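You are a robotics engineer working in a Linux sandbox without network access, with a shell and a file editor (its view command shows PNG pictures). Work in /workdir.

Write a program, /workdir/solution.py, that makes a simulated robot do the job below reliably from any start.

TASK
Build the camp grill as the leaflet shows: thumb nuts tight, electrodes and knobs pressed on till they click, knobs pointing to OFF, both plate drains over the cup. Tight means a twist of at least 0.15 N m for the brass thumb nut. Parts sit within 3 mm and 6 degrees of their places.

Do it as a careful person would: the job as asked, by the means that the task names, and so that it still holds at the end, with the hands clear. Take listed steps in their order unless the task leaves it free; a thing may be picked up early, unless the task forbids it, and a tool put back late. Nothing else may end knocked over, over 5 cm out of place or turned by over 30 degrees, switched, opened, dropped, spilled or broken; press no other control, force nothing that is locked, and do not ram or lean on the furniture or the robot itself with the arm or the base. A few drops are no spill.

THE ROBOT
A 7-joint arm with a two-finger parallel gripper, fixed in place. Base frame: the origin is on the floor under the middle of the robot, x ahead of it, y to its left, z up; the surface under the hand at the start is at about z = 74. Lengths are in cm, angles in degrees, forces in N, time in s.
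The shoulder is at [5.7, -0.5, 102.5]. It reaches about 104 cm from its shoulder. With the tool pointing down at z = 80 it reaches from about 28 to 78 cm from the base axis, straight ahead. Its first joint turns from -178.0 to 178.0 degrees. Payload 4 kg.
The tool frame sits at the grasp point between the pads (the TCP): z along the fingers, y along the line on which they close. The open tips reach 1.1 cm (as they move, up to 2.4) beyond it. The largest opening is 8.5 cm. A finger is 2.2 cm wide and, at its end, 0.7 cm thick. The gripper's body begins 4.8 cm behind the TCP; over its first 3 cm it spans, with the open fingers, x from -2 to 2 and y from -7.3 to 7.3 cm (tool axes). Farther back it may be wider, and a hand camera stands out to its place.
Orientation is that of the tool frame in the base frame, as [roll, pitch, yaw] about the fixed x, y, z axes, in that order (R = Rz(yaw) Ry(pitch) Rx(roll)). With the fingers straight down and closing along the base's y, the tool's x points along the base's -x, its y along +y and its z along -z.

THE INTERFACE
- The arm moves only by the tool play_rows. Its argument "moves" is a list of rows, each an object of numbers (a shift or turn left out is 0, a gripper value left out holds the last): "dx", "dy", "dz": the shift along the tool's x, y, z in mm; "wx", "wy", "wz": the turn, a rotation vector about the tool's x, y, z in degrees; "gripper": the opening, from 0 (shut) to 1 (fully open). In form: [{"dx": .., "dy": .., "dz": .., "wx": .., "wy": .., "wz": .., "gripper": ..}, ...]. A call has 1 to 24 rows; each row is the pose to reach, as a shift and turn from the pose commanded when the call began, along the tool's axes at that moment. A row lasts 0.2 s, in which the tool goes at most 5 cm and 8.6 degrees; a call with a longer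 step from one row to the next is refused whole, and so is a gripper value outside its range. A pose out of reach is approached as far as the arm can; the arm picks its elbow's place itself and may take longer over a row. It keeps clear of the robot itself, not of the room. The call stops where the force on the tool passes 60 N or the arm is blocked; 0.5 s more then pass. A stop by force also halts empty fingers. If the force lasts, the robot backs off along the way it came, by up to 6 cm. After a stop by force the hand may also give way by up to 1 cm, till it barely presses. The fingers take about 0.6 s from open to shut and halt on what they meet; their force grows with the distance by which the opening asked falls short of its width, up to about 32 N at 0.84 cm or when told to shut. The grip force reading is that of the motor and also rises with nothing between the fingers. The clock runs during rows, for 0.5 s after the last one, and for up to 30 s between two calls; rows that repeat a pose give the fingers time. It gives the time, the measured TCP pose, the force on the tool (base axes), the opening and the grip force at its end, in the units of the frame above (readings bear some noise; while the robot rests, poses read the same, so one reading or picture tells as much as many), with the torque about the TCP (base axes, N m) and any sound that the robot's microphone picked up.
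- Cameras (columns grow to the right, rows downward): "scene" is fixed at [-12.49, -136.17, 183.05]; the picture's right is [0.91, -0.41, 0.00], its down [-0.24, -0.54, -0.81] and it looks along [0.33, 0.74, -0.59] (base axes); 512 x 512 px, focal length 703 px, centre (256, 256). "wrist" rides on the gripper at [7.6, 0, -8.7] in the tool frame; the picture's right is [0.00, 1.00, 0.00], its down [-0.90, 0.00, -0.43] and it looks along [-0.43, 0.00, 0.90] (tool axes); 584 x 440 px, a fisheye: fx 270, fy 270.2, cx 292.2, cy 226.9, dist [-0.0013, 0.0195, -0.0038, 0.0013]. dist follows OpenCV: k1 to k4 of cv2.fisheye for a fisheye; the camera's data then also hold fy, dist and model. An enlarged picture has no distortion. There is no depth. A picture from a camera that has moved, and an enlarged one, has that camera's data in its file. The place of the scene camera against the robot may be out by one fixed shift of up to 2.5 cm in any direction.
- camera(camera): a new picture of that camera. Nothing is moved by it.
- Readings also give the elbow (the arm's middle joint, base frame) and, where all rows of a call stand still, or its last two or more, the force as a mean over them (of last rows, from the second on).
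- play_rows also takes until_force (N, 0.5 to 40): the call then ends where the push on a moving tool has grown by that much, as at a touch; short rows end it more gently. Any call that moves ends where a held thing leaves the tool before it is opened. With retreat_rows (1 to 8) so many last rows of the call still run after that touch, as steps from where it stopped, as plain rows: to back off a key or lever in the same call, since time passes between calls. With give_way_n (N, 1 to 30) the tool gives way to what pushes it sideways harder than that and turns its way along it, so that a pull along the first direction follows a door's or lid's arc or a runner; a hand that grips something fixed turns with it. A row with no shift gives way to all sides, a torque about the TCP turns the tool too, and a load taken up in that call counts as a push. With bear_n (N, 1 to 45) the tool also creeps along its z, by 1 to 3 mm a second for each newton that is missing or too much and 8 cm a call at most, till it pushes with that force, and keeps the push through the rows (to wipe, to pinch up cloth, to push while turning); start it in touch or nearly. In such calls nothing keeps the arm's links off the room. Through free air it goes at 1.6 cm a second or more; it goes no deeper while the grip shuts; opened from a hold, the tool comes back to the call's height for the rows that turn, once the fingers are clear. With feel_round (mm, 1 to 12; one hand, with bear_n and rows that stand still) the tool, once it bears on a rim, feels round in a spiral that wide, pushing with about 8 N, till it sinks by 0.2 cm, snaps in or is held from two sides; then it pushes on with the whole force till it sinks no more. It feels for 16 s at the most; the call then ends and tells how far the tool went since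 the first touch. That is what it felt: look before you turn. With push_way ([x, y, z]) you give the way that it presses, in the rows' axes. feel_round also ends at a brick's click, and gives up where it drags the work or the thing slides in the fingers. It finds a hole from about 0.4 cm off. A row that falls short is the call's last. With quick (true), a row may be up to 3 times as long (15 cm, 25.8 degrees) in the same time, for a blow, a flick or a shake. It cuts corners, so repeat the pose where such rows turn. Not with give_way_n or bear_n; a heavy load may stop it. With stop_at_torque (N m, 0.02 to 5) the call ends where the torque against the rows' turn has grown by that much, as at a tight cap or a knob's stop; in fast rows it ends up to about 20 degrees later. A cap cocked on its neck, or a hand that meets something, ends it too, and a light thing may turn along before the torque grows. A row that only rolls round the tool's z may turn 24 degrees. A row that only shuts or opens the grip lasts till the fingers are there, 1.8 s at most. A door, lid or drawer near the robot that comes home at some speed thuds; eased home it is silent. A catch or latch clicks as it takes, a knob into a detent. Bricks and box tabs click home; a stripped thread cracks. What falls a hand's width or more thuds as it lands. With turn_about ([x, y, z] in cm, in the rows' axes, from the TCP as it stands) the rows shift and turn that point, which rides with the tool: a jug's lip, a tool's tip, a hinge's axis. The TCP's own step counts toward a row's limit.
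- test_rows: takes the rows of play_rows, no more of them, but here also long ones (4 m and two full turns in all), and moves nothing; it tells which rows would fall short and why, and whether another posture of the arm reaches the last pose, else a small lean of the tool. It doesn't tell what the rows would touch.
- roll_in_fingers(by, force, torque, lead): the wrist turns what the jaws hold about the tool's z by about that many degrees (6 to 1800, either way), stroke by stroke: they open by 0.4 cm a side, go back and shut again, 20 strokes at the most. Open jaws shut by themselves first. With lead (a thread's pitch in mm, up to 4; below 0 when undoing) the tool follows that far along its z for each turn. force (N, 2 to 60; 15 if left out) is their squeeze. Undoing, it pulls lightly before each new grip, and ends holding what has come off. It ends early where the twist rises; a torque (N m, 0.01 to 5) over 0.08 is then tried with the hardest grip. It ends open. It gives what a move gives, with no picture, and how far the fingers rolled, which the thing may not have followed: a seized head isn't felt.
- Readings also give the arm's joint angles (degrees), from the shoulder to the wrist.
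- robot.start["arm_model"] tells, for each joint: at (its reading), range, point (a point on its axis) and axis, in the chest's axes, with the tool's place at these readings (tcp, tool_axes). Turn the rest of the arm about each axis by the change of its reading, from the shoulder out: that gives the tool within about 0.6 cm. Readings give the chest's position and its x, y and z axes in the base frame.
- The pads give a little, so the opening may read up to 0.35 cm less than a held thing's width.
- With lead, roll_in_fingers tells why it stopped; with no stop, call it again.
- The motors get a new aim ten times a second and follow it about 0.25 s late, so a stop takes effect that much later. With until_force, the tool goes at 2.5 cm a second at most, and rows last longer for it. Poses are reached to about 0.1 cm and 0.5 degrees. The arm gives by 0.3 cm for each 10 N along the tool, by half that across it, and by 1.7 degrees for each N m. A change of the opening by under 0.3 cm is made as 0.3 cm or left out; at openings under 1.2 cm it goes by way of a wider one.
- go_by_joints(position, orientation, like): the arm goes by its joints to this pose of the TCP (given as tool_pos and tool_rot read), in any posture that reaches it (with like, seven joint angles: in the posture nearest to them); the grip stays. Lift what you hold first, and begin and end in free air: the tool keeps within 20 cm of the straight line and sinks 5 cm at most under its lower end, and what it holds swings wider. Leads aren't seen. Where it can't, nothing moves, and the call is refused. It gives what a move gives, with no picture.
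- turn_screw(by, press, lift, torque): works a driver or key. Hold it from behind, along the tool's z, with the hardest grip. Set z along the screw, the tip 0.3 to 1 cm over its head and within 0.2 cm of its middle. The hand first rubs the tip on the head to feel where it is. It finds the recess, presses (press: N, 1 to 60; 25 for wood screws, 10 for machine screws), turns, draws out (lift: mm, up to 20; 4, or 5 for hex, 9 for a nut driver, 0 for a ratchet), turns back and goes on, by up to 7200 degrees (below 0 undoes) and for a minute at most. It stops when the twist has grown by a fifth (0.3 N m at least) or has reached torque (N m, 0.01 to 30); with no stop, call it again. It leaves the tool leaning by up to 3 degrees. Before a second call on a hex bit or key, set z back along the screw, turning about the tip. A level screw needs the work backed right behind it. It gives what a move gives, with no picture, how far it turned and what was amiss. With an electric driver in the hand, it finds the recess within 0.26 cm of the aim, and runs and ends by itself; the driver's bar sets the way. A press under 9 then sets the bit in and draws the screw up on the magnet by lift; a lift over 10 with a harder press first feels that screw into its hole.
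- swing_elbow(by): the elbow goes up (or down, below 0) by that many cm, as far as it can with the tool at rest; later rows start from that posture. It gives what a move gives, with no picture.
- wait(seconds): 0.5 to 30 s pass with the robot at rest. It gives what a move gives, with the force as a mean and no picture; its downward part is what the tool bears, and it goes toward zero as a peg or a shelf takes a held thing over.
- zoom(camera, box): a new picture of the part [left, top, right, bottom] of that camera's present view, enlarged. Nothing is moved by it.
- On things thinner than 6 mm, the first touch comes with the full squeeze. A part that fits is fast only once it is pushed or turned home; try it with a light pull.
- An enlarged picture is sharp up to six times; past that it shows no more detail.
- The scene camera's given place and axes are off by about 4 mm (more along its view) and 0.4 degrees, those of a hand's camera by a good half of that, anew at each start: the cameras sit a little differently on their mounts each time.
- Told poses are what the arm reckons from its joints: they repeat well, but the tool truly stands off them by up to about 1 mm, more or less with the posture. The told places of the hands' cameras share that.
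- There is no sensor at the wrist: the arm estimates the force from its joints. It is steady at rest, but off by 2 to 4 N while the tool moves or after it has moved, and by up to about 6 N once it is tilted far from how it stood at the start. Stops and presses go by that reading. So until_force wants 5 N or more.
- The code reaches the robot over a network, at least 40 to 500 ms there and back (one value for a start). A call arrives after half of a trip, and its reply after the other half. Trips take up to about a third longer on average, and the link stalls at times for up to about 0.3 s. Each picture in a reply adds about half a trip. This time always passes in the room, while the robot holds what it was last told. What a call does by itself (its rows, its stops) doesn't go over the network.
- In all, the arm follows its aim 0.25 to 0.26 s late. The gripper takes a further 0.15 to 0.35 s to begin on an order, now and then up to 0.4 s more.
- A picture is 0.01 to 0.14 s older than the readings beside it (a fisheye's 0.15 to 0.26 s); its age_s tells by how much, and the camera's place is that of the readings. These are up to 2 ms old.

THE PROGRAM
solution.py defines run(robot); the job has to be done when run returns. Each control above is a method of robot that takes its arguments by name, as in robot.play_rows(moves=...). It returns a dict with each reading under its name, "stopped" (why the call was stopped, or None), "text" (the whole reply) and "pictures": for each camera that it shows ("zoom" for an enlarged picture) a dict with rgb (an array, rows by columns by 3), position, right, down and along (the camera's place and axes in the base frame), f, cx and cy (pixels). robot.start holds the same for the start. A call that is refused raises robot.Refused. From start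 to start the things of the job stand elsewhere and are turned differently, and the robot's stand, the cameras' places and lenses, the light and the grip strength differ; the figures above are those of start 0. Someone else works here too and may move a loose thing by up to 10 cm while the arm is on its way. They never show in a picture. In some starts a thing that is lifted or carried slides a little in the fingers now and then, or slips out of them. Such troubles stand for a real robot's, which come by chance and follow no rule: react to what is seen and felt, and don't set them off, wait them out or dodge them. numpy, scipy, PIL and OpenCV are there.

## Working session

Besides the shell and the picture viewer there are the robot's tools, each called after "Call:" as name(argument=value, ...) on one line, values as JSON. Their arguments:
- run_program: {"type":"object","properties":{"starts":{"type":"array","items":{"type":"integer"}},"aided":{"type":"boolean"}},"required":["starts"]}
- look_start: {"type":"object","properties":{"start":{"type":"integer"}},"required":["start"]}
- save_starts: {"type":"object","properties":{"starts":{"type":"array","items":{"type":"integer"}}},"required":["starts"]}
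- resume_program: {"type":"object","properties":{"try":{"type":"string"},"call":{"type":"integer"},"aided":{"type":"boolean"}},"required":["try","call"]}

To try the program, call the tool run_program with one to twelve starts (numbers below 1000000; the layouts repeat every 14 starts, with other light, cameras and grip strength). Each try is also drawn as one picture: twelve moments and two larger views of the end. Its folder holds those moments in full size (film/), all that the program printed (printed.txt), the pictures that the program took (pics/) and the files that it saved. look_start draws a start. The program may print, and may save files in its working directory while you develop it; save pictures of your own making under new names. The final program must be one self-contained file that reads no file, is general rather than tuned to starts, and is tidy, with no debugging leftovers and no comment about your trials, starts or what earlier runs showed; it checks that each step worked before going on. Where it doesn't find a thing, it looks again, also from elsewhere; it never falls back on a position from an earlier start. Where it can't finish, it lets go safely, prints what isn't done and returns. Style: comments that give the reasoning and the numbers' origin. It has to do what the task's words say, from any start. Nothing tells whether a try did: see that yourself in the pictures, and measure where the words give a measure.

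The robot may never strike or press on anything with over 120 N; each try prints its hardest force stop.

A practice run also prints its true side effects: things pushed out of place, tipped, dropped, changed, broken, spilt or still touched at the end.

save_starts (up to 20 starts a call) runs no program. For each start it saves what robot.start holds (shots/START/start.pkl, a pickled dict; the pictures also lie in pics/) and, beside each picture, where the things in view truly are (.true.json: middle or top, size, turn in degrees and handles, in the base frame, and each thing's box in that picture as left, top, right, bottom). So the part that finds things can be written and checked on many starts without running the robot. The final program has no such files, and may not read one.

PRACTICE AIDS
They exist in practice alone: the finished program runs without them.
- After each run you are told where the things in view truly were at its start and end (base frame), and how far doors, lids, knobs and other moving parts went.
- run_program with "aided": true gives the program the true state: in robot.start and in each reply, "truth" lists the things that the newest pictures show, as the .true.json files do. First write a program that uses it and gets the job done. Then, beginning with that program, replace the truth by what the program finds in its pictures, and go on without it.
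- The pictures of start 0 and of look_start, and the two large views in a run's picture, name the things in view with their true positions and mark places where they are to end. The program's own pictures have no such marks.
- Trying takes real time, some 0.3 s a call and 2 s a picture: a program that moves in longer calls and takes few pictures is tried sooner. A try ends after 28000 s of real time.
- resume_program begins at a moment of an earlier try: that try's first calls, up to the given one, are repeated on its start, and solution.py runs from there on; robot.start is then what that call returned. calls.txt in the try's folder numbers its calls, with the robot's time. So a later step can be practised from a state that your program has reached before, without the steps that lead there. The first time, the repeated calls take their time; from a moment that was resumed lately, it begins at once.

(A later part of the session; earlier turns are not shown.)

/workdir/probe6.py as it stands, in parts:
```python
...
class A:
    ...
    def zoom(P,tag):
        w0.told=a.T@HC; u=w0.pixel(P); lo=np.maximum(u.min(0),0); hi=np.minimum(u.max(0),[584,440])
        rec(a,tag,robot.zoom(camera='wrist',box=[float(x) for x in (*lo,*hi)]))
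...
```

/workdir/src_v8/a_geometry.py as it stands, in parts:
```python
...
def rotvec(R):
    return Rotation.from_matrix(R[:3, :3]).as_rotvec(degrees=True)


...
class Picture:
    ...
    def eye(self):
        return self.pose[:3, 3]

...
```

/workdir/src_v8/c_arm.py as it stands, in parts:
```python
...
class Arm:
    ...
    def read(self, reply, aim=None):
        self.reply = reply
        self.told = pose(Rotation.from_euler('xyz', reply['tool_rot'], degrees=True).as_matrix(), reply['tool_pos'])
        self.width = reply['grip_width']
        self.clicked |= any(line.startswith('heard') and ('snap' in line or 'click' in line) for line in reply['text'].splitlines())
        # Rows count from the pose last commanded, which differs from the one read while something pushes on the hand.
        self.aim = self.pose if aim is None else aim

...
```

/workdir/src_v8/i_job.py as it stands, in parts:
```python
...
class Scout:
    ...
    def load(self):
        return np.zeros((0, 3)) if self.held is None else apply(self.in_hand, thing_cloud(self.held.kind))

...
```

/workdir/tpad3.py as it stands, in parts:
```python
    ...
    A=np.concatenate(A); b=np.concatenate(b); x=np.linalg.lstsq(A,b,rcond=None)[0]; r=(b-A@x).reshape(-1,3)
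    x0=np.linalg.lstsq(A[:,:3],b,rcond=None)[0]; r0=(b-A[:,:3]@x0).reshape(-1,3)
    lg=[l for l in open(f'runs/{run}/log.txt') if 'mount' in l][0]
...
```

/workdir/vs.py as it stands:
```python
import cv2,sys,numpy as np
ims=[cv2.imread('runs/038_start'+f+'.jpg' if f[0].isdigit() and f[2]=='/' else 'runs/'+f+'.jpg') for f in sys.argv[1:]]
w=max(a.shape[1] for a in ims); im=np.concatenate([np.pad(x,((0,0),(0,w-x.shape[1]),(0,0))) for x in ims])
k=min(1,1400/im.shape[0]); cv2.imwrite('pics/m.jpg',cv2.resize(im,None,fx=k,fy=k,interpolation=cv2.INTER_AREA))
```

```bash
cd /workdir
cat > solution.py <<'EOF'
def run(robot):
    r = robot.play_rows(moves=[{'dx': 20}, {'dx': 40}])
    print(r['tool_pos'], r['tool_rot'], r['clock'])
    r = robot.zoom(camera='wrist', box=[100, 100, 300, 300])
    print({k: v for k, v in r.items() if k != 'pictures'})
    r = robot.camera(camera='wrist')
    print({k: v for k, v in r.items() if k not in ('pictures', 'truth')})
EOF
cat > tpad4.py <<'EOF'
exec(open('tpad3.py').read().split("    A=[];b=[]")[0]+"""    E=[];Rs=[]
    for n,j in zip(looks,js):
        T=rep[max(k for k in rep if k<n)]; d=json.load(open(j)); C=np.array([d['right'],d['down'],d['along']]).T; u,_,vt=np.linalg.svd(C); E.append(T[:3,:3].T@u@vt); Rs.append(T[:3,:3])
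    b=np.array([rotvec(e@E[0].T) for e in E]).ravel(); A=np.concatenate([np.c_[np.eye(3),R.T] for R in Rs]); x=np.linalg.lstsq(A,b,rcond=None)[0]
    print(run,'base rot',x[3:].round(3),'res',(b-A@x).reshape(-1,3).std(0).round(3))
""")
EOF
PYTHONPATH=.:$PYTHONPATH python3 tpad4.py 046_start78 046_start80 046_start82 046_start87
```

```text
046_start78 base rot [0.031 0.049 0.037] res [0.034 0.034 0.033]
046_start80 base rot [ 0.018 -0.034 -0.013] res [0.034 0.036 0.037]
046_start82 base rot [ 0.013 -0.011 -0.034] res [0.048 0.037 0.036]
046_start87 base rot [-0.031 -0.088 -0.014] res [0.034 0.035 0.057]
```

Call:
run_program(starts=[14], aided=true)

```text
start 14: the program ran to its end; ended at 2 s after 3 calls; force stops 0; side effects: none; picture: runs/047_start14/film.png
truly, at the start (base frame, cm): green fire box middle [43.0, 5.0, 77.7], turned -90.0 degrees; burner tube middle [26.4, 6.8, 74.9], turned -11.0 degrees; heat tent middle [33.0, -16.9, 75.1], turned -78.0 degrees; flat cooking plate middle [55.4, 33.3, 75.3], turned -84.0 degrees; burner tube middle [38.5, 33.6, 75.5], turned -176.0 degrees; heat tent middle [42.9, -46.3, 75.1], turned -10.0 degrees; ribbed cooking plate middle [66.3, -34.7, 75.3], turned 45.0 degrees; side wind guard middle [49.2, 55.3, 78.6], turned -17.0 degrees; side wind guard middle [48.2, 51.9, 78.6], turned -17.0 degrees; back wind guard middle [47.2, 48.6, 78.6], turned -17.0 degrees; drip cup middle [30.3, 54.8, 75.8], turned 116.0 degrees; brass thumb nut middle [34.9, -24.5, 75.0], turned 135.0 degrees; spark electrode middle [45.1, -15.0, 74.6], turned -176.0 degrees; grey gas knob middle [28.0, -28.6, 75.4], turned -50.0 degrees; brass thumb nut middle [61.9, 4.7, 75.0], turned -63.0 degrees; spark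 electrode middle [59.9, -10.3, 74.6], turned -27.0 degrees
truly, at the end (base frame, cm): green fire box middle [43.0, 5.0, 77.7], turned -90.0 degrees; burner tube middle [26.4, 6.8, 74.9], turned -11.0 degrees; heat tent middle [33.0, -16.9, 75.1], turned -78.0 degrees; flat cooking plate middle [55.4, 33.3, 75.3], turned -84.0 degrees; burner tube middle [38.5, 33.6, 75.5], turned -176.0 degrees; heat tent middle [42.9, -46.3, 75.1], turned -10.0 degrees; ribbed cooking plate middle [66.3, -34.7, 75.3], turned 45.0 degrees; side wind guard middle [49.2, 55.3, 78.6], turned -17.0 degrees; side wind guard middle [48.2, 51.9, 78.6], turned -17.0 degrees; back wind guard middle [47.2, 48.6, 78.6], turned -17.0 degrees; drip cup middle [30.3, 54.8, 75.8], turned 116.0 degrees; brass thumb nut middle [34.9, -24.5, 75.0], turned 135.0 degrees; spark electrode middle [45.1, -15.0, 74.6], turned -176.0 degrees; grey gas knob middle [28.0, -28.6, 75.4], turned -50.0 degrees; brass thumb nut middle [61.9, 4.7, 75.0], turned -63.0 degrees; spark electrode middle [59.9, -10.3, 74.6], turned -27.0 degrees
[41.45, 6.75, 107.8] [180.0, 0.1, -180.0] 1.0
{'stopped': None, 'text': '2.22 times; it has an f, cx and cy of its own', '2.22 times; it has an f, cx and cy of its own': '', 'truth': [{'name': 'green fire box', 'centre': [43.0, 5.0, 77.7], 'size': [33.1, 25.0, 7.5], 'yaw': -90.0, 'tilt': 0, 'foot_top_z': [74.0, 81.5]}, {'name': 'burner tube', 'centre': [26.4, 6.8, 74.9], 'size': [2.2, 14.2, 1.8], 'yaw': -11.0, 'tilt': 0, 'foot_top_z': [74.0, 75.8]}, {'name': 'heat tent', 'centre': [33.0, -16.9, 75.1], 'size': [4.8, 9.7, 2.2], 'yaw': -78.0, 'tilt': 0, 'foot_top_z': [74.0, 76.1]}, {'name': 'flat cooking plate', 'centre': [55.4, 33.3, 75.3], 'size': [15.1, 19.0, 2.7], 'yaw': -84.0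, 'tilt': 0, 'foot_top_z': [74.0, 76.7]}, {'name': 'burner tube', 'centre': [38.5, 33.6, 75.5], 'size': [2.2, 14.2, 1.8], 'yaw': -176.0, 'tilt': 4, 'foot_top_z': [74.5, 76.5]}, {'name': 'heat tent', 'centre': [42.9, -46.3, 75.1], 'size': [4.8, 9.7, 2.2], 'yaw': -10.0, 'tilt': 0, 'foot_top_z': [74.0, 76.1]}, {'name': 'ribbed cooking plate', 'centre': [66.3, -34.7, 75.3], 'size': [15.1, 19.0, 2.7], 'yaw': 45.0, 'tilt': 0, 'foot_top_z': [74.0, 76.7]}, {'name': 'side wind guard', 'centre': [49.2, 55.3, 78.6], 'size': [11.6, 0.3, 8.0], 'yaw': -17.0, 'tilt': 3, 'foot_top_z': [74.6, 82.6]}, {'name': 'side wind guard', 'centre': [48.2, 51.9, 78.6], 'size': [11.6, 0.3, 8.0], 'yaw': -17.0, 'tilt': 3, 'foot_top_z': [74.6, 82.6]}, {'name': 'back wind guard', 'centre': [47.2, 48.6, 78.6], 'size': [17.8, 0.3, 8.0], 'yaw': -17.0, 'tilt': 3, 'foot_top_z': [74.6, 82.6]}, {'name': 'drip cup', 'centre': [30.3, 54.8, 75.8], 'size': [5.6, 3.8, 3.6], 'yaw': 116.0, 'tilt': 0, 'foot_top_z': [74.0, 77.6]}, {'name': 'brass thumb nut', 'centre': [34.9, -24.5, 75.0], 'size': [2.4, 2.1, 2.0], 'yaw': 135.0, 'tilt': 0, 'foot_top_z': [74.0, 76.0]}, {'name': 'spark electrode', 'centre': [45.1, -15.0, 74.6], 'size': [1.3, 1.3, 3.3], 'yaw': -176.0, 'tilt': 90, 'foot_top_z': [74.0, 75.3]}, {'name': 'grey gas knob', 'centre': [28.0, -28.6, 75.4], 'size': [3.8, 3.8, 2.8], 'yaw': -50.0, 'tilt': 0, 'foot_top_z': [74.0, 76.8]}, {'name': 'brass thumb nut', 'centre': [61.9, 4.7, 75.0], 'size': [2.4, 2.1, 2.0], 'yaw': -63.0, 'tilt': 0, 'foot_top_z': [74.0, 76.0]}, {'name': 'spark electrode', 'centre': [59.9, -10.3, 74.6], 'size': [1.3, 1.3, 3.3], 'yaw': -27.0, 'tilt': 90, 'foot_top_z': [74.0, 75.3]}]}
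{'stopped': None, 'text': 'taken', 'taken': ''}
```

```bash
cd /workdir && cat > tpad5.py <<'EOF'
src=open('tpad3.py').read().split("    x0=np.linalg")[0]+"""    L=open(f'runs/{run}/replies.txt').read().split('\\n'); L={int(l[1:l.index(']')]):l for l in L if l}
    e=np.linalg.norm(r,axis=1); print(run,'median %.3f 90%% %.3f'%(np.median(e),np.quantile(e,.9)))
    for i in np.argsort(-e)[:3]:
        k=max(k for k in rep if k<looks[i]); print('   ',r[i].round(2),L[k][:60], 'stopped' in L[k])
"""
exec(src)
EOF
PYTHONPATH=.:$PYTHONPATH python3 tpad5.py 046_start78 046_start80 046_start82 046_start87 046_start86 046_start81; grep -n "offset\|\.told\|mount" src/*.py | grep -v "^src/a_geo" | cut -c1-170
```

```text
046_start78 median 0.025 90% 0.039
    [-0.06 -0.09 -0.01] [38] play_rows 9 {'until_force': 8} 99.30 (50.34 -8.64 82.10 False
    [ 0.01 -0.05  0.01] [148] play_rows 7 {'until_force': 6.0} 343.40 (69.15 -19.67  False
    [0.01 0.02 0.05] [65] play_rows 12 {} 149.50 (69.15 -26.52 84.37) (-180.00 0. False
046_start80 median 0.026 90% 0.047
    [ 0.04  0.09 -0.04] [6] go_by_joints 0 {} 14.60 (37.91 20.47 107.06) (180.00 -0. False
    [0.03 0.03 0.04] [16] go_by_joints 0 {} 27.70 (34.00 -43.77 107.01) (-180.00  False
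    [-0.03 -0.05 -0.02] [331] play_rows 4 {} 825.30 (40.20 7.62 85.80) (179.70 -8.40 False
046_start82 median 0.032 90% 0.054
    [ 0.08 -0.07 -0.02] [12] go_by_joints 0 {} 22.90 (32.81 44.58 107.07) (179.70 -2 False
    [ 0.06 -0.05 -0.01] [158] play_rows 5 {'until_force': 8} 374.30 (49.78 31.54 83. False
    [-0.04  0.04  0.05] [244] play_rows 5 {'until_force': 8} 589.20 (42.31 28.22 81. False
046_start87 median 0.034 90% 0.056
    [-0.05  0.13  0.07] [572] play_rows 5 {} 1391.00 (31.12 53.34 91.16) (179.90 -8. False
    [-0.02  0.01  0.08] [480] play_rows 13 {} 1144.00 (26.81 72.24 90.17) (-179.90 - False
    [ 0.07 -0.01  0.04] [517] play_rows 5 {} 1223.40 (35.74 54.51 91.84) (-180.00 -8 False
046_start86 median 0.032 90% 0.062
    [-0.09 -0.02  0.05] [358] play_rows 15 {} 857.60 (43.11 -45.79 85.24) (-180.00 0 False
    [-0.07 -0.06 -0.01] [6] go_by_joints 0 {} 15.40 (42.79 -9.63 107.00) (180.00 -0. False
    [ 0.04 -0.07 -0.  ] [165] play_rows 10 {} 401.70 (51.22 -38.55 82.93) (-180.00 - False
046_start81 median 0.037 90% 0.063
    [ 0.    0.08 -0.02] [10] go_by_joints 0 {} 23.10 (42.36 11.12 107.02) (180.00 -0 False
    [ 0.02 -0.07 -0.04] [612] play_rows 17 {} 1514.30 (41.17 66.60 90.42) (-179.90 - False
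    [-0.07 -0.03  0.01] [4] go_by_joints 0 {} 12.90 (22.90 49.24 106.96) (-180.00 -2 False
src/c_arm.py:61:    """Moves and pictures in terms of the pads' true pose, which is the told one times a fixed offset."""
src/c_arm.py:66:        self.offset, self.mount = np.eye(4), np.eye(4)
src/c_arm.py:71:        self.camera = inv(self.told) @ self.lens.told
src/c_arm.py:75:        self.told = pose(Rotation.from_euler('xyz', reply['tool_rot'], degrees=True).as_matrix(), reply['tool_pos'])
src/c_arm.py:83:        return self.told @ self.offset
src/c_arm.py:88:            step = self.offset @ inv(self.aim) @ T @ inv(self.offset)
src/c_arm.py:159:        told = T @ inv(self.offset)
src/c_arm.py:168:            self.lens.told, self.lens.mount = self.told @ self.camera, self.mount
src/c_arm.py:174:        picture = Picture(data, self.mount)
src/d_finder.py:193:            offsets = np.array([points @ rot(EZ, yaw)[:2, :2].T for yaw in yaws]) / CELL
src/d_finder.py:195:            mean = np.concatenate([sample(maps[name.lstrip('~')], (places[i, None] + offsets[j])[..., ::-1]).mean(1) for i, j in
src/g_search.py:71:    def amount(self, points, radius):
src/g_search.py:123:    amount = np.mean([np.sqrt(np.minimum(trace.amount(points, radius + 0.3 * spacing) / radius, 12)) for trace in traces], axis=0)
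src/g_search.py:124:    best = np.argsort(-amount)[:60]
src/g_search.py:125:    return points[best[amount[best] > 1]]
src/i_job.py:6:    """Finds the wrist camera's error on its mount, along with the pose of a shape seen with the hand turned several ways."""
src/i_job.py:8:    spread = np.r_[np.ones(4), [0.15] * 3, [0.2] * 3]  # the mount is off by some 2.5 mm and 0.25 degrees in all
src/i_job.py:9:    mount, so_far = np.eye(4), np.zeros(10)
src/i_job.py:16:        T, mount = moved(T, step[:4] @ freedom, pivot), mount @ moved(np.eye(4), step[4:], np.zeros(3))
src/i_job.py:18:            picture.mount = mount
src/i_job.py:19:    return T, mount
src/i_job.py:139:            picture.mount = arm.mount
src/i_job.py:154:        box.pose, arm.mount = calibrate(box.shape, box.pose, pictures)
src/i_job.py:163:            deep = (inv(arm.told) @ T)[2, 3]
src/i_job.py:164:            arm.mount, box.pose = shifted(arm.mount, -deep * arm.camera[2, :3]), shifted(box.pose, deep * EZ)
src/i_job.py:166:            arm.offset = inv(arm.told) @ arm.aim
src/i_job.py:167:        log('mount', arm.mount[:3, 3], rotvec(arm.mount), 'pads', arm.offset[:3, 3], shown, 'box', box.pose[:3, 3], heading(box.pose[:3, 0]))
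```

```bash
cd /workdir && grep -c "press 30" runs/04[56]_*/log.txt runs/03[679]_*/log.txt | grep -v ":0"; grep -h "felt" runs/04[56]_*/log.txt runs/03[679]_*/log.txt | cut -c1-50; python3 vs.py 046_start80/s0298_close 046_start80/s0334_wide 046_start87/s0503_close 046_start87/s0597_wide; cat src/h_fallen.py
```

```text
runs/046_start78/log.txt:1
runs/046_start80/log.txt:1
runs/046_start84/log.txt:1
[367] felt (0.57 -0.32 1.19) t 878.80 z 85.97 F (-
[253] felt (-0.03 -0.09 0.01) t 687.90 z 79.86 F (
[254] felt (-0.12 -0.26 0.15) t 609.50 z 79.96 F (
[334] felt (0.21 -0.18 0.14) t 811.00 z 79.93 F (-
[364] felt (-0.21 0.06 0.53) t 787.40 z 82.23 F (1
[166] felt (-0.07 0.00 0.57) t 411.90 z 82.16 F (0
[301] felt (-0.16 -0.04 0.23) t 688.70 z 80.13 F (
[275] felt (-0.04 0.05 0.73) t 688.30 z 80.83 F (2
[282] felt (0.48 0.49 -0.30) t 704.00 z 79.40 F (0
[249] felt (-0.09 0.13 0.16) t 612.50 z 80.40 F (1
[274] felt (0.05 -0.18 0.25) t 671.70 z 79.88 F (2
[222] felt (-0.04 -0.20 0.32) t 609.60 z 79.87 F (
[301] felt (-0.22 -0.03 -0.07) t 787.30 z 80.07 F 
[80] felt (-0.06 0.04 0.50) t 187.20 z 82.16 F (0.
[154] felt (-0.16 -0.01 0.52) t 375.90 z 82.18 F (
[158] felt (-0.09 -0.02 0.54) t 424.20 z 82.12 F (
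[241] felt (-0.07 -0.20 1.20) t 583.40 z 81.20 F (
[156] felt (-0.05 -0.01 0.58) t 395.60 z 82.15 F (
[81] felt (-0.06 0.01 0.54) t 222.30 z 82.09 F (-0


# ---------------------------------------------------------------- setting a fallen part right

def across(point, width, axis=EZ, step=10):
    """Pinches on a round part, all about its axis."""
    return [(point, rot(axis, turn) @ EX, width, 0) for turn in range(0, 180, step)]


# Where a part can be pinched, however it lies: the middle between the pads, the closing line, the width, and a cost.
PINCHES = {
    'nut': across((0, 0, 1.35), 2.27, step=30) + [((0, 0, 1.0), EZ, 2.0, 1)],
    'knob': across((0, 0, 0.5), 3.82) + [((0, 0, 2.25), EX, 1.14, 1), ((0, 0, 1.375), EZ, 2.75, 1)],
    'electrode': across((0, 0, 0.85), 1.3) + [((0, 0, 0.35), EZ, 3.3, 3)],
    'burner': [(*pinch[:3], abs(y + 0.9) / 2) for y in (-0.9, -3.5, 1.8, -6) for pinch in across((0, y, 0), 1.8, EY)],
    # Across the whole tent; or on its skirt, on its roof, or from the roof to the skirt's edge.
    'tent': [((s * x, y, z), (s * axis[0], 0, axis[1]), width, cost + abs(y) / 2) for y in (0, -2, 2, -3.8, 3.8)
             for x, z, axis, width, cost in ((0, 0.6, (1, 0), 4.82, 0), (2.31, 0.4, (1, 0), 0.2, 3), (1.2, 1.51, (0.41, 0.91), 0.2, 2),
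                                             (2.3, 0.55, (0.41, 0.91), 1.06, 4)) for s in (1, -1)[:1 + (x > 0)]],
    'cup': [((0, 0, z), axis, width, abs(z - 1.8)) for z in (1.8, 2.6, 1.0) for axis, width in ((EX, 5.6), (EY, 3.8))] +
           [(s * half * axis + 2.8 * EZ, axis, 0.28, 2) for s in (-1, 1) for axis, half in ((EX, 2.66), (EY, 1.76))],
}
# The ways in which a part can rest: one of its axes and that axis's angle from upright; by how many degrees it may be off when it is
# let go; and how many more moves it then takes till it lies as it came. The hand turns a part by little over a quarter turn in one move.
RESTS = {
    'nut': [(EZ, 0, 10, 0), (EZ, 90, 15, 1), (EZ, 180, 20, 2)],
    'knob': [(EZ, 0, 35, 0), (EZ, 135, 15, 1.2), (EZ, 90, 8, 1), (EZ, 180, 8, 2)],
    'electrode': [(EZ, 90, 25, 0)],
    'burner': [(EZ, 0, 12, 0), (EY, 0, 1.5, 1), (EY, 90, 10, 2)],
    'tent': [(EZ, 0, 25, 0), (EY, 0, 2.5, 1), (-EY, 0, 2.5, 1), (EZ, 157, 35, 2)],
    'cup': [(EZ, 0, 15, 0), (EZ, 180, 15, 2)] + [(s * axis, 0, 15, 1) for s in (-1, 1) for axis in (EX, EY)],
}
ATTITUDES = np.array([rot(EX, roll) @ hand_down(0) @ rot(EY, lean) for roll in np.arange(-30, 31, 1.5) for lean in np.arange(-45, 61, 1.5)])
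MOVE_COST = 20


class Pinch:
    """A grasp made to measure for a part as it lies."""

    def __init__(self, T, width, slack):
        self.pose, self.width, self.gap = T, width, round(min(width + slack, FULL_OPENING), 1)


def steadied(thing):
    """A small part's tilt is seen only to some 6 degrees; so one that is that near to a way of resting is taken to rest so."""
    T = thing.pose
    for axis, tilt, _, _ in RESTS[thing.kind] if thing.shape.radius < 4 else ():
        own = T[:3, :3] @ axis
        if 0 < abs(angle(own, EZ) - tilt) < 8:
            T = turned(T, rot(np.cross(own, EZ), angle(own, EZ) - tilt), thing.middle)
    # An electrode is round, so any side of it may be taken for its top.
    return T @ flat_pose(0, 0, 0, heading(T[2]) + 90) if thing.kind == 'electrode' else T


def pinches(relief, thing, in_reach):
    """Each way to take a part as it lies, as (cost, pinch), with the pads as far onto it as there is room for."""
    # Rubber pads still hold a round part when they stop an eighth of its width short of its middle.
    fits = sorted(itertools.product((0.9, 0.6, 0.3, 0.1, -0.12), (0, -0.5, 0.5), (0.9, 0.5)), key=lambda x: 2 * abs(x[1]) - 3 * x[0] - 3 * x[2])

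    def clear(pinch):
        tool, points = thing.pose @ pinch.pose, np.r_[finger_cloud(pinch.gap), WRIST_CLOUD]
        return relief.above(apply(tool, finger_cloud(round(pinch.width, 1))), 0.0) > 0.03 and \
            all(relief.room(T, pinch.gap) is not None for T in (tool, backed(tool))) and \
            all(thing.shape.gap(apply(pinch.pose, points - back * EZ)).min() > 0.12 for back in np.linspace(0, RUN_UP, 4))

    for (point, axis, width, extra), side in itertools.product(PINCHES.get(thing.kind, ()), (-1, 1)):
        y = side * thing.pose[:3, :3] @ unit(axis)
        down = unit(y[2] * y - EZ)
        for z in [rot(y, lean) @ down for lean in np.arange(-45, 61, 7.5)] if abs(y[2]) < 0.7 else ():
            R = np.c_[np.cross(y, z), y, z]
            for depth, aside, slack in fits if in_reach(pose(R, thing.middle - tip(width) * z)) else ():
                depth *= min(width, 4) if depth < 0 else 1
                pinch = Pinch(inv(thing.pose) @ pose(R, apply(thing.pose, point) + R @ (aside, 0, depth - tip(width))), width, slack)
                if (depth > 0 or 1 < width < 5) and clear(pinch):
                    yield extra + 2 * abs(aside) + 3 * (1.8 - depth - slack) + 20 * max(0, -depth) + 6 * abs(y[2]) + angle(z, -EZ) / 30, pinch
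                    break


@functools.lru_cache(16)
def hand_depths(opening):
    """How far the hand needs room under the TCP in each of the ATTITUDES."""
    return np.maximum(0.1 - (finger_cloud(opening) @ ATTITUDES[:, 2].T).min(0), 2.1 - (WRIST_CLOUD @ ATTITUDES[:, 2].T).min(0))


def best_rest(thing, pinch):
    """How a part that is held so is best set down: the cost, and its pose over the origin. It may have to fall the last 1 cm."""
    ups = ATTITUDES[:, 2] @ pinch.pose[:3, :3].T
    depths = -((thing.shape.corners - pinch.pose[:3, 3]) @ ups.T).min(0)
    fall = (hand_depths(pinch.gap) - depths).clip(0)
    costs = np.full(len(ups), np.inf)
    for axis, tilt, play, moves in RESTS[thing.kind]:
        off = np.abs(np.degrees(np.arccos((ups @ axis).clip(-1, 1))) - tilt) / play
        costs = np.minimum(costs, np.where((off < 1) & (fall < 1), MOVE_COST * moves + 4 * off + 4 * fall + 3 * (1 + ATTITUDES[:, 2, 2]), np.inf))
    i = costs.argmin()
    T = pose(ATTITUDES[i], (depths[i] + fall[i]) * EZ) @ inv(pinch.pose)
    return costs[i], shifted(T, -apply(T, thing.shape.middle) * (1, 1, 0))


def righting(world, model, thing):
    """A move that gets a fallen part out of where it is and nearer to lying as it came, in a list that is empty if there is none."""
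    relief, rng = world.relief(thing), np.random.default_rng(thing.mishaps)
    # After a mishap the costs are shuffled a little, so that the same pinch is not tried over and over.
    taken = sorted(((cost + effort(model, relief, thing.pose @ pinch.pose, pinch.gap) + 2 * thing.mishaps * rng.random(), pinch)
                    for cost, pinch in pinches(relief, thing, lambda tool: model.ease(tool) > 0)), key=lambda x: x[0])
    spots = [flat_pose(*spot, yaw) for spot in bare_spots(world, model, relief, thing) for yaw in range(0, 360, 30)]
    options = [(cost + more, pinch, [spot @ T for spot in spots]) for cost, pinch in taken for more, T in [best_rest(thing, pinch)]]
    best = np.inf, None, []
    for cost, pinch, ends in sorted(options, key=lambda x: x[0]):
        if cost < best[0] - 1:
            ends = [(effort(model, relief, T @ pinch.pose, pinch.gap), T) for T in ends
                    if T[2, :3] @ pinch.pose[:3, 2] < -0.45 and fits_in(relief, thing.kind, T, 0.4)]
            best = min([best] + [(cost + more, pinch, ends) for more, _ in ends], key=lambda x: x[0])
    _, pinch, ends = best
    if not ends:
        return []
    # It is set down facing such that the hand can also take it for the move after that.
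    later, empty = Thing(thing.kind, ends[0][1]), Relief([], world.edge)
    nexts = [] if best_rest(thing, pinch)[0] < MOVE_COST else \
        sorted(((cost + best_rest(later, other)[0], other) for cost, other in pinches(empty, later, lambda tool: True)), key=lambda x: x[0])[:60]
    end = min(ends, key=lambda end: end[0] + min([99] + [cost + effort(model, relief, end[1] @ other.pose, other.gap) for cost, other in nexts]))[1]
    return [Move(pinch, thing.pose, end, None)]


# A guard that lies flat gives the fingers no hold till its top edge juts out over the table's: by 2.6 cm, of which the pads take 2.
# Two fingertips far apart slide it there. They press 1.2 cm behind its middle, and can turn it by 10 degrees in each 2.5 cm.
FLAT = pose(rot(EX, 90), (0, 4, 0.15))  # the middle over the origin, the top edge toward -y
PRESSES = [pose(hand_down(way), (0, 1.2, 0.3 + tip(FULL_OPENING))) for way in (90, -90)]
TOW_ORIGIN, TOW_STEP, TOW_SIZE = np.array([-60, 1.4, 0]), np.array([2.5, 2.5, 10]), (49, 26, 36)


def laid_flat(world, guard):
    """The pose under a guard's middle that goes with FLAT."""
    return flat_pose(*guard.middle[:2], world.level, heading(guard.pose[:3, 2]) + 90)


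def tow_costs(world, model, relief, kind, places):
    """What it costs to slide a guard through each of these places; all is allowed at some price, since it has to start where it lies."""
    def spread(points):
        return points @ places[:, :3, :3].transpose(0, 2, 1) + places[:, None, :3, 3]

    def hits(points, margin):
        return (relief.under(points, margin) > points[..., 2]).mean(1)

    sheet, middles = spread(apply(FLAT, thing_cloud(kind)) + 0.2 * EZ), places[:, :3, 3]
    hand = np.r_[finger_cloud(FULL_OPENING)[::60], WRIST_CLOUD[::20]]
    cramped = np.min([hits(spread(apply(press, hand)), 1.6) for press in PRESSES], axis=0) > 0
    reach = np.linalg.norm(middles - model.column - world.level * EZ, axis=1)
    return 1 + 30 * hits(sheet, 1.6) + 600 * hits(sheet, 0.0) + 30 * cramped + 10 * (abs(reach - 49) - 20).clip(0) + 6 * ~world.on_table(middles, -6)


def tow(world, model, guard, goal):
    """The hand's poses for the next stretch of a flat guard's cheapest way to the table's edge; none if it cannot be slid so."""
    relief, start = world.relief(guard), laid_flat(world, guard)
    if guard.kind not in GUARDS or (np.percentile(guard.corners[:, 2], (0, 100)) > world.level + np.array([0.4, 2.2])).any():
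        return []
    nodes = np.indices(TOW_SIZE).reshape(3, -1).T
    places = np.array([world.edge @ flat_pose(x, y, 0, turn) for x, y, turn in TOW_ORIGIN + TOW_STEP * nodes])
    costs = np.concatenate([tow_costs(world, model, relief, guard.kind, some) for some in np.array_split(places, 20)])
    steps = np.array([step for step in itertools.product((-1, 0, 1), repeat=3) if any(step[:2])])
    onto = np.array([np.ravel_multi_index((nodes + step).T, TOW_SIZE, ('clip', 'clip', 'wrap')) for step in steps]).T
    weights = costs[onto] * np.linalg.norm(steps * (1, 1, 0.7), axis=1)
    first = np.linalg.norm((places - start)[:, :2], axis=(1, 2)).argmin()
    totals, before = dijkstra(csr_matrix((weights.ravel(), onto.ravel(), len(steps) * np.arange(len(nodes) + 1))), True, first, True)
    there, ends = holds(model, relief, guard.kind, goal, True), []
    for i in np.flatnonzero((nodes[:, 1] == 0) & (abs(wrap(10 * nodes[:, 2])) <= 10)):
        here = holds(model, relief, guard.kind, places[i] @ FLAT, fallen=True)
        ends += [(totals[i] + 4 * (here[k][0] + there[k][0]), i) for k in here if k in there]
    way = [min(ends)[1]] if ends else []
    while way and first not in (way[0], before[way[0]]):
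        way.insert(0, before[way[0]])
    # The last few steps are a stretch of their own, so that the guard is seen once more before it gets to the edge.
    way = [start, *places[way if len(way) < 5 else way[:-3][:9]]]
    stretches = [list(itertools.takewhile(lambda T: np.isfinite(effort(model, relief, T, FULL_OPENING)), (T @ press for T in way))) for press in PRESSES]
    stretch = max(stretches, key=len)
    return stretch if len(stretch) > 1 else []


def shove(world, model, thing):
    """For a part that the hand cannot get round: the first and last pose of a stroke with shut fingertips that draws it into the open."""
    relief, whole, rng = world.relief(thing), world.relief(), np.random.default_rng(thing.mishaps)
    points, tips = apply(thing.pose, thing_cloud(thing.kind)), finger_cloud(0.0)
    bearing, presses = heading(thing.middle - model.column), []
    for point, turn, lean in itertools.product(thing.middle + lattice(0.2 * thing.shape.radius, *[0.6 * thing.shape.radius] * 2, 0),
                                               range(-150, 151, 30), (0, 20, 40)):
        R = rot(EZ, bearing) @ rot(EY, -lean) @ hand_down(turn)
        T = pose(R, point - tip(0) * R[:, 2])
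        T = shifted(T, -whole.above(apply(T, tips), 0.0) * EZ)
        if relief.above(apply(T, tips), 0.4) > 0.1 and thing.shape.gap(apply(inv(thing.pose) @ T, tips[tips[:, 2] > 1.5])).min() < 0.3:
            off_middle = np.linalg.norm(point - thing.middle) / thing.shape.radius
            presses.append((8 * off_middle + lean / 10 + effort(model, relief, T, 0.0) + 2 * thing.mishaps * rng.random(), T))
    presses, strokes = [T for cost, T in sorted(presses, key=lambda x: x[0]) if np.isfinite(cost)], []
    sunk = min(0, relief.above(points, 0.0)) - 0.3
    for far, way in itertools.product((2.5, 5, 8, 12), rng.permutation(12) * 30):
        stages = np.outer(np.arange(0.5, far + 0.1, 0.5), towards(way))
        climb = np.ceil(max(0, *(sunk - relief.above(points + by, 0.0) for by in stages)))
        # The hand works well from 32 to 68 cm out, and a stroke must not take the part further from that.
        before, after = abs(np.linalg.norm((thing.middle + stages[[0, -1]] - model.column)[:, :2], axis=1) - 50)
        if world.on_table(thing.middle + stages[-1], -4) and after < max(18, before):
            strokes += itertools.islice(((climb, T, stages[-1]) for T in presses[:40]
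                                         if all(np.isfinite(effort(model, relief, shifted(T, by), 0.0)) for by in stages[::-2])), 1)
    strokes = [(T, by) for climb, T, by in strokes if climb == min(stroke[0] for stroke in strokes)]

    def opens_up(by):
        later = Thing(thing.kind, shifted(thing.pose, 0.7 * by))  # it lags behind the fingers
        if thing.kind in GUARDS and tow_costs(world, model, relief, thing.kind, laid_flat(world, later)[None])[0] < 10:
            return True
        return any(pinches(relief, later, lambda tool: model.ease(tool) > 0)) or holds(model, relief, thing.kind, later.pose, fallen=True)

    if not strokes:
        raise Trouble(f'the hand cannot get at the {thing.kind}')
    T, by = next((stroke for stroke in strokes if opens_up(stroke[1])), strokes[-1])
    return [T, shifted(T, by)]
```

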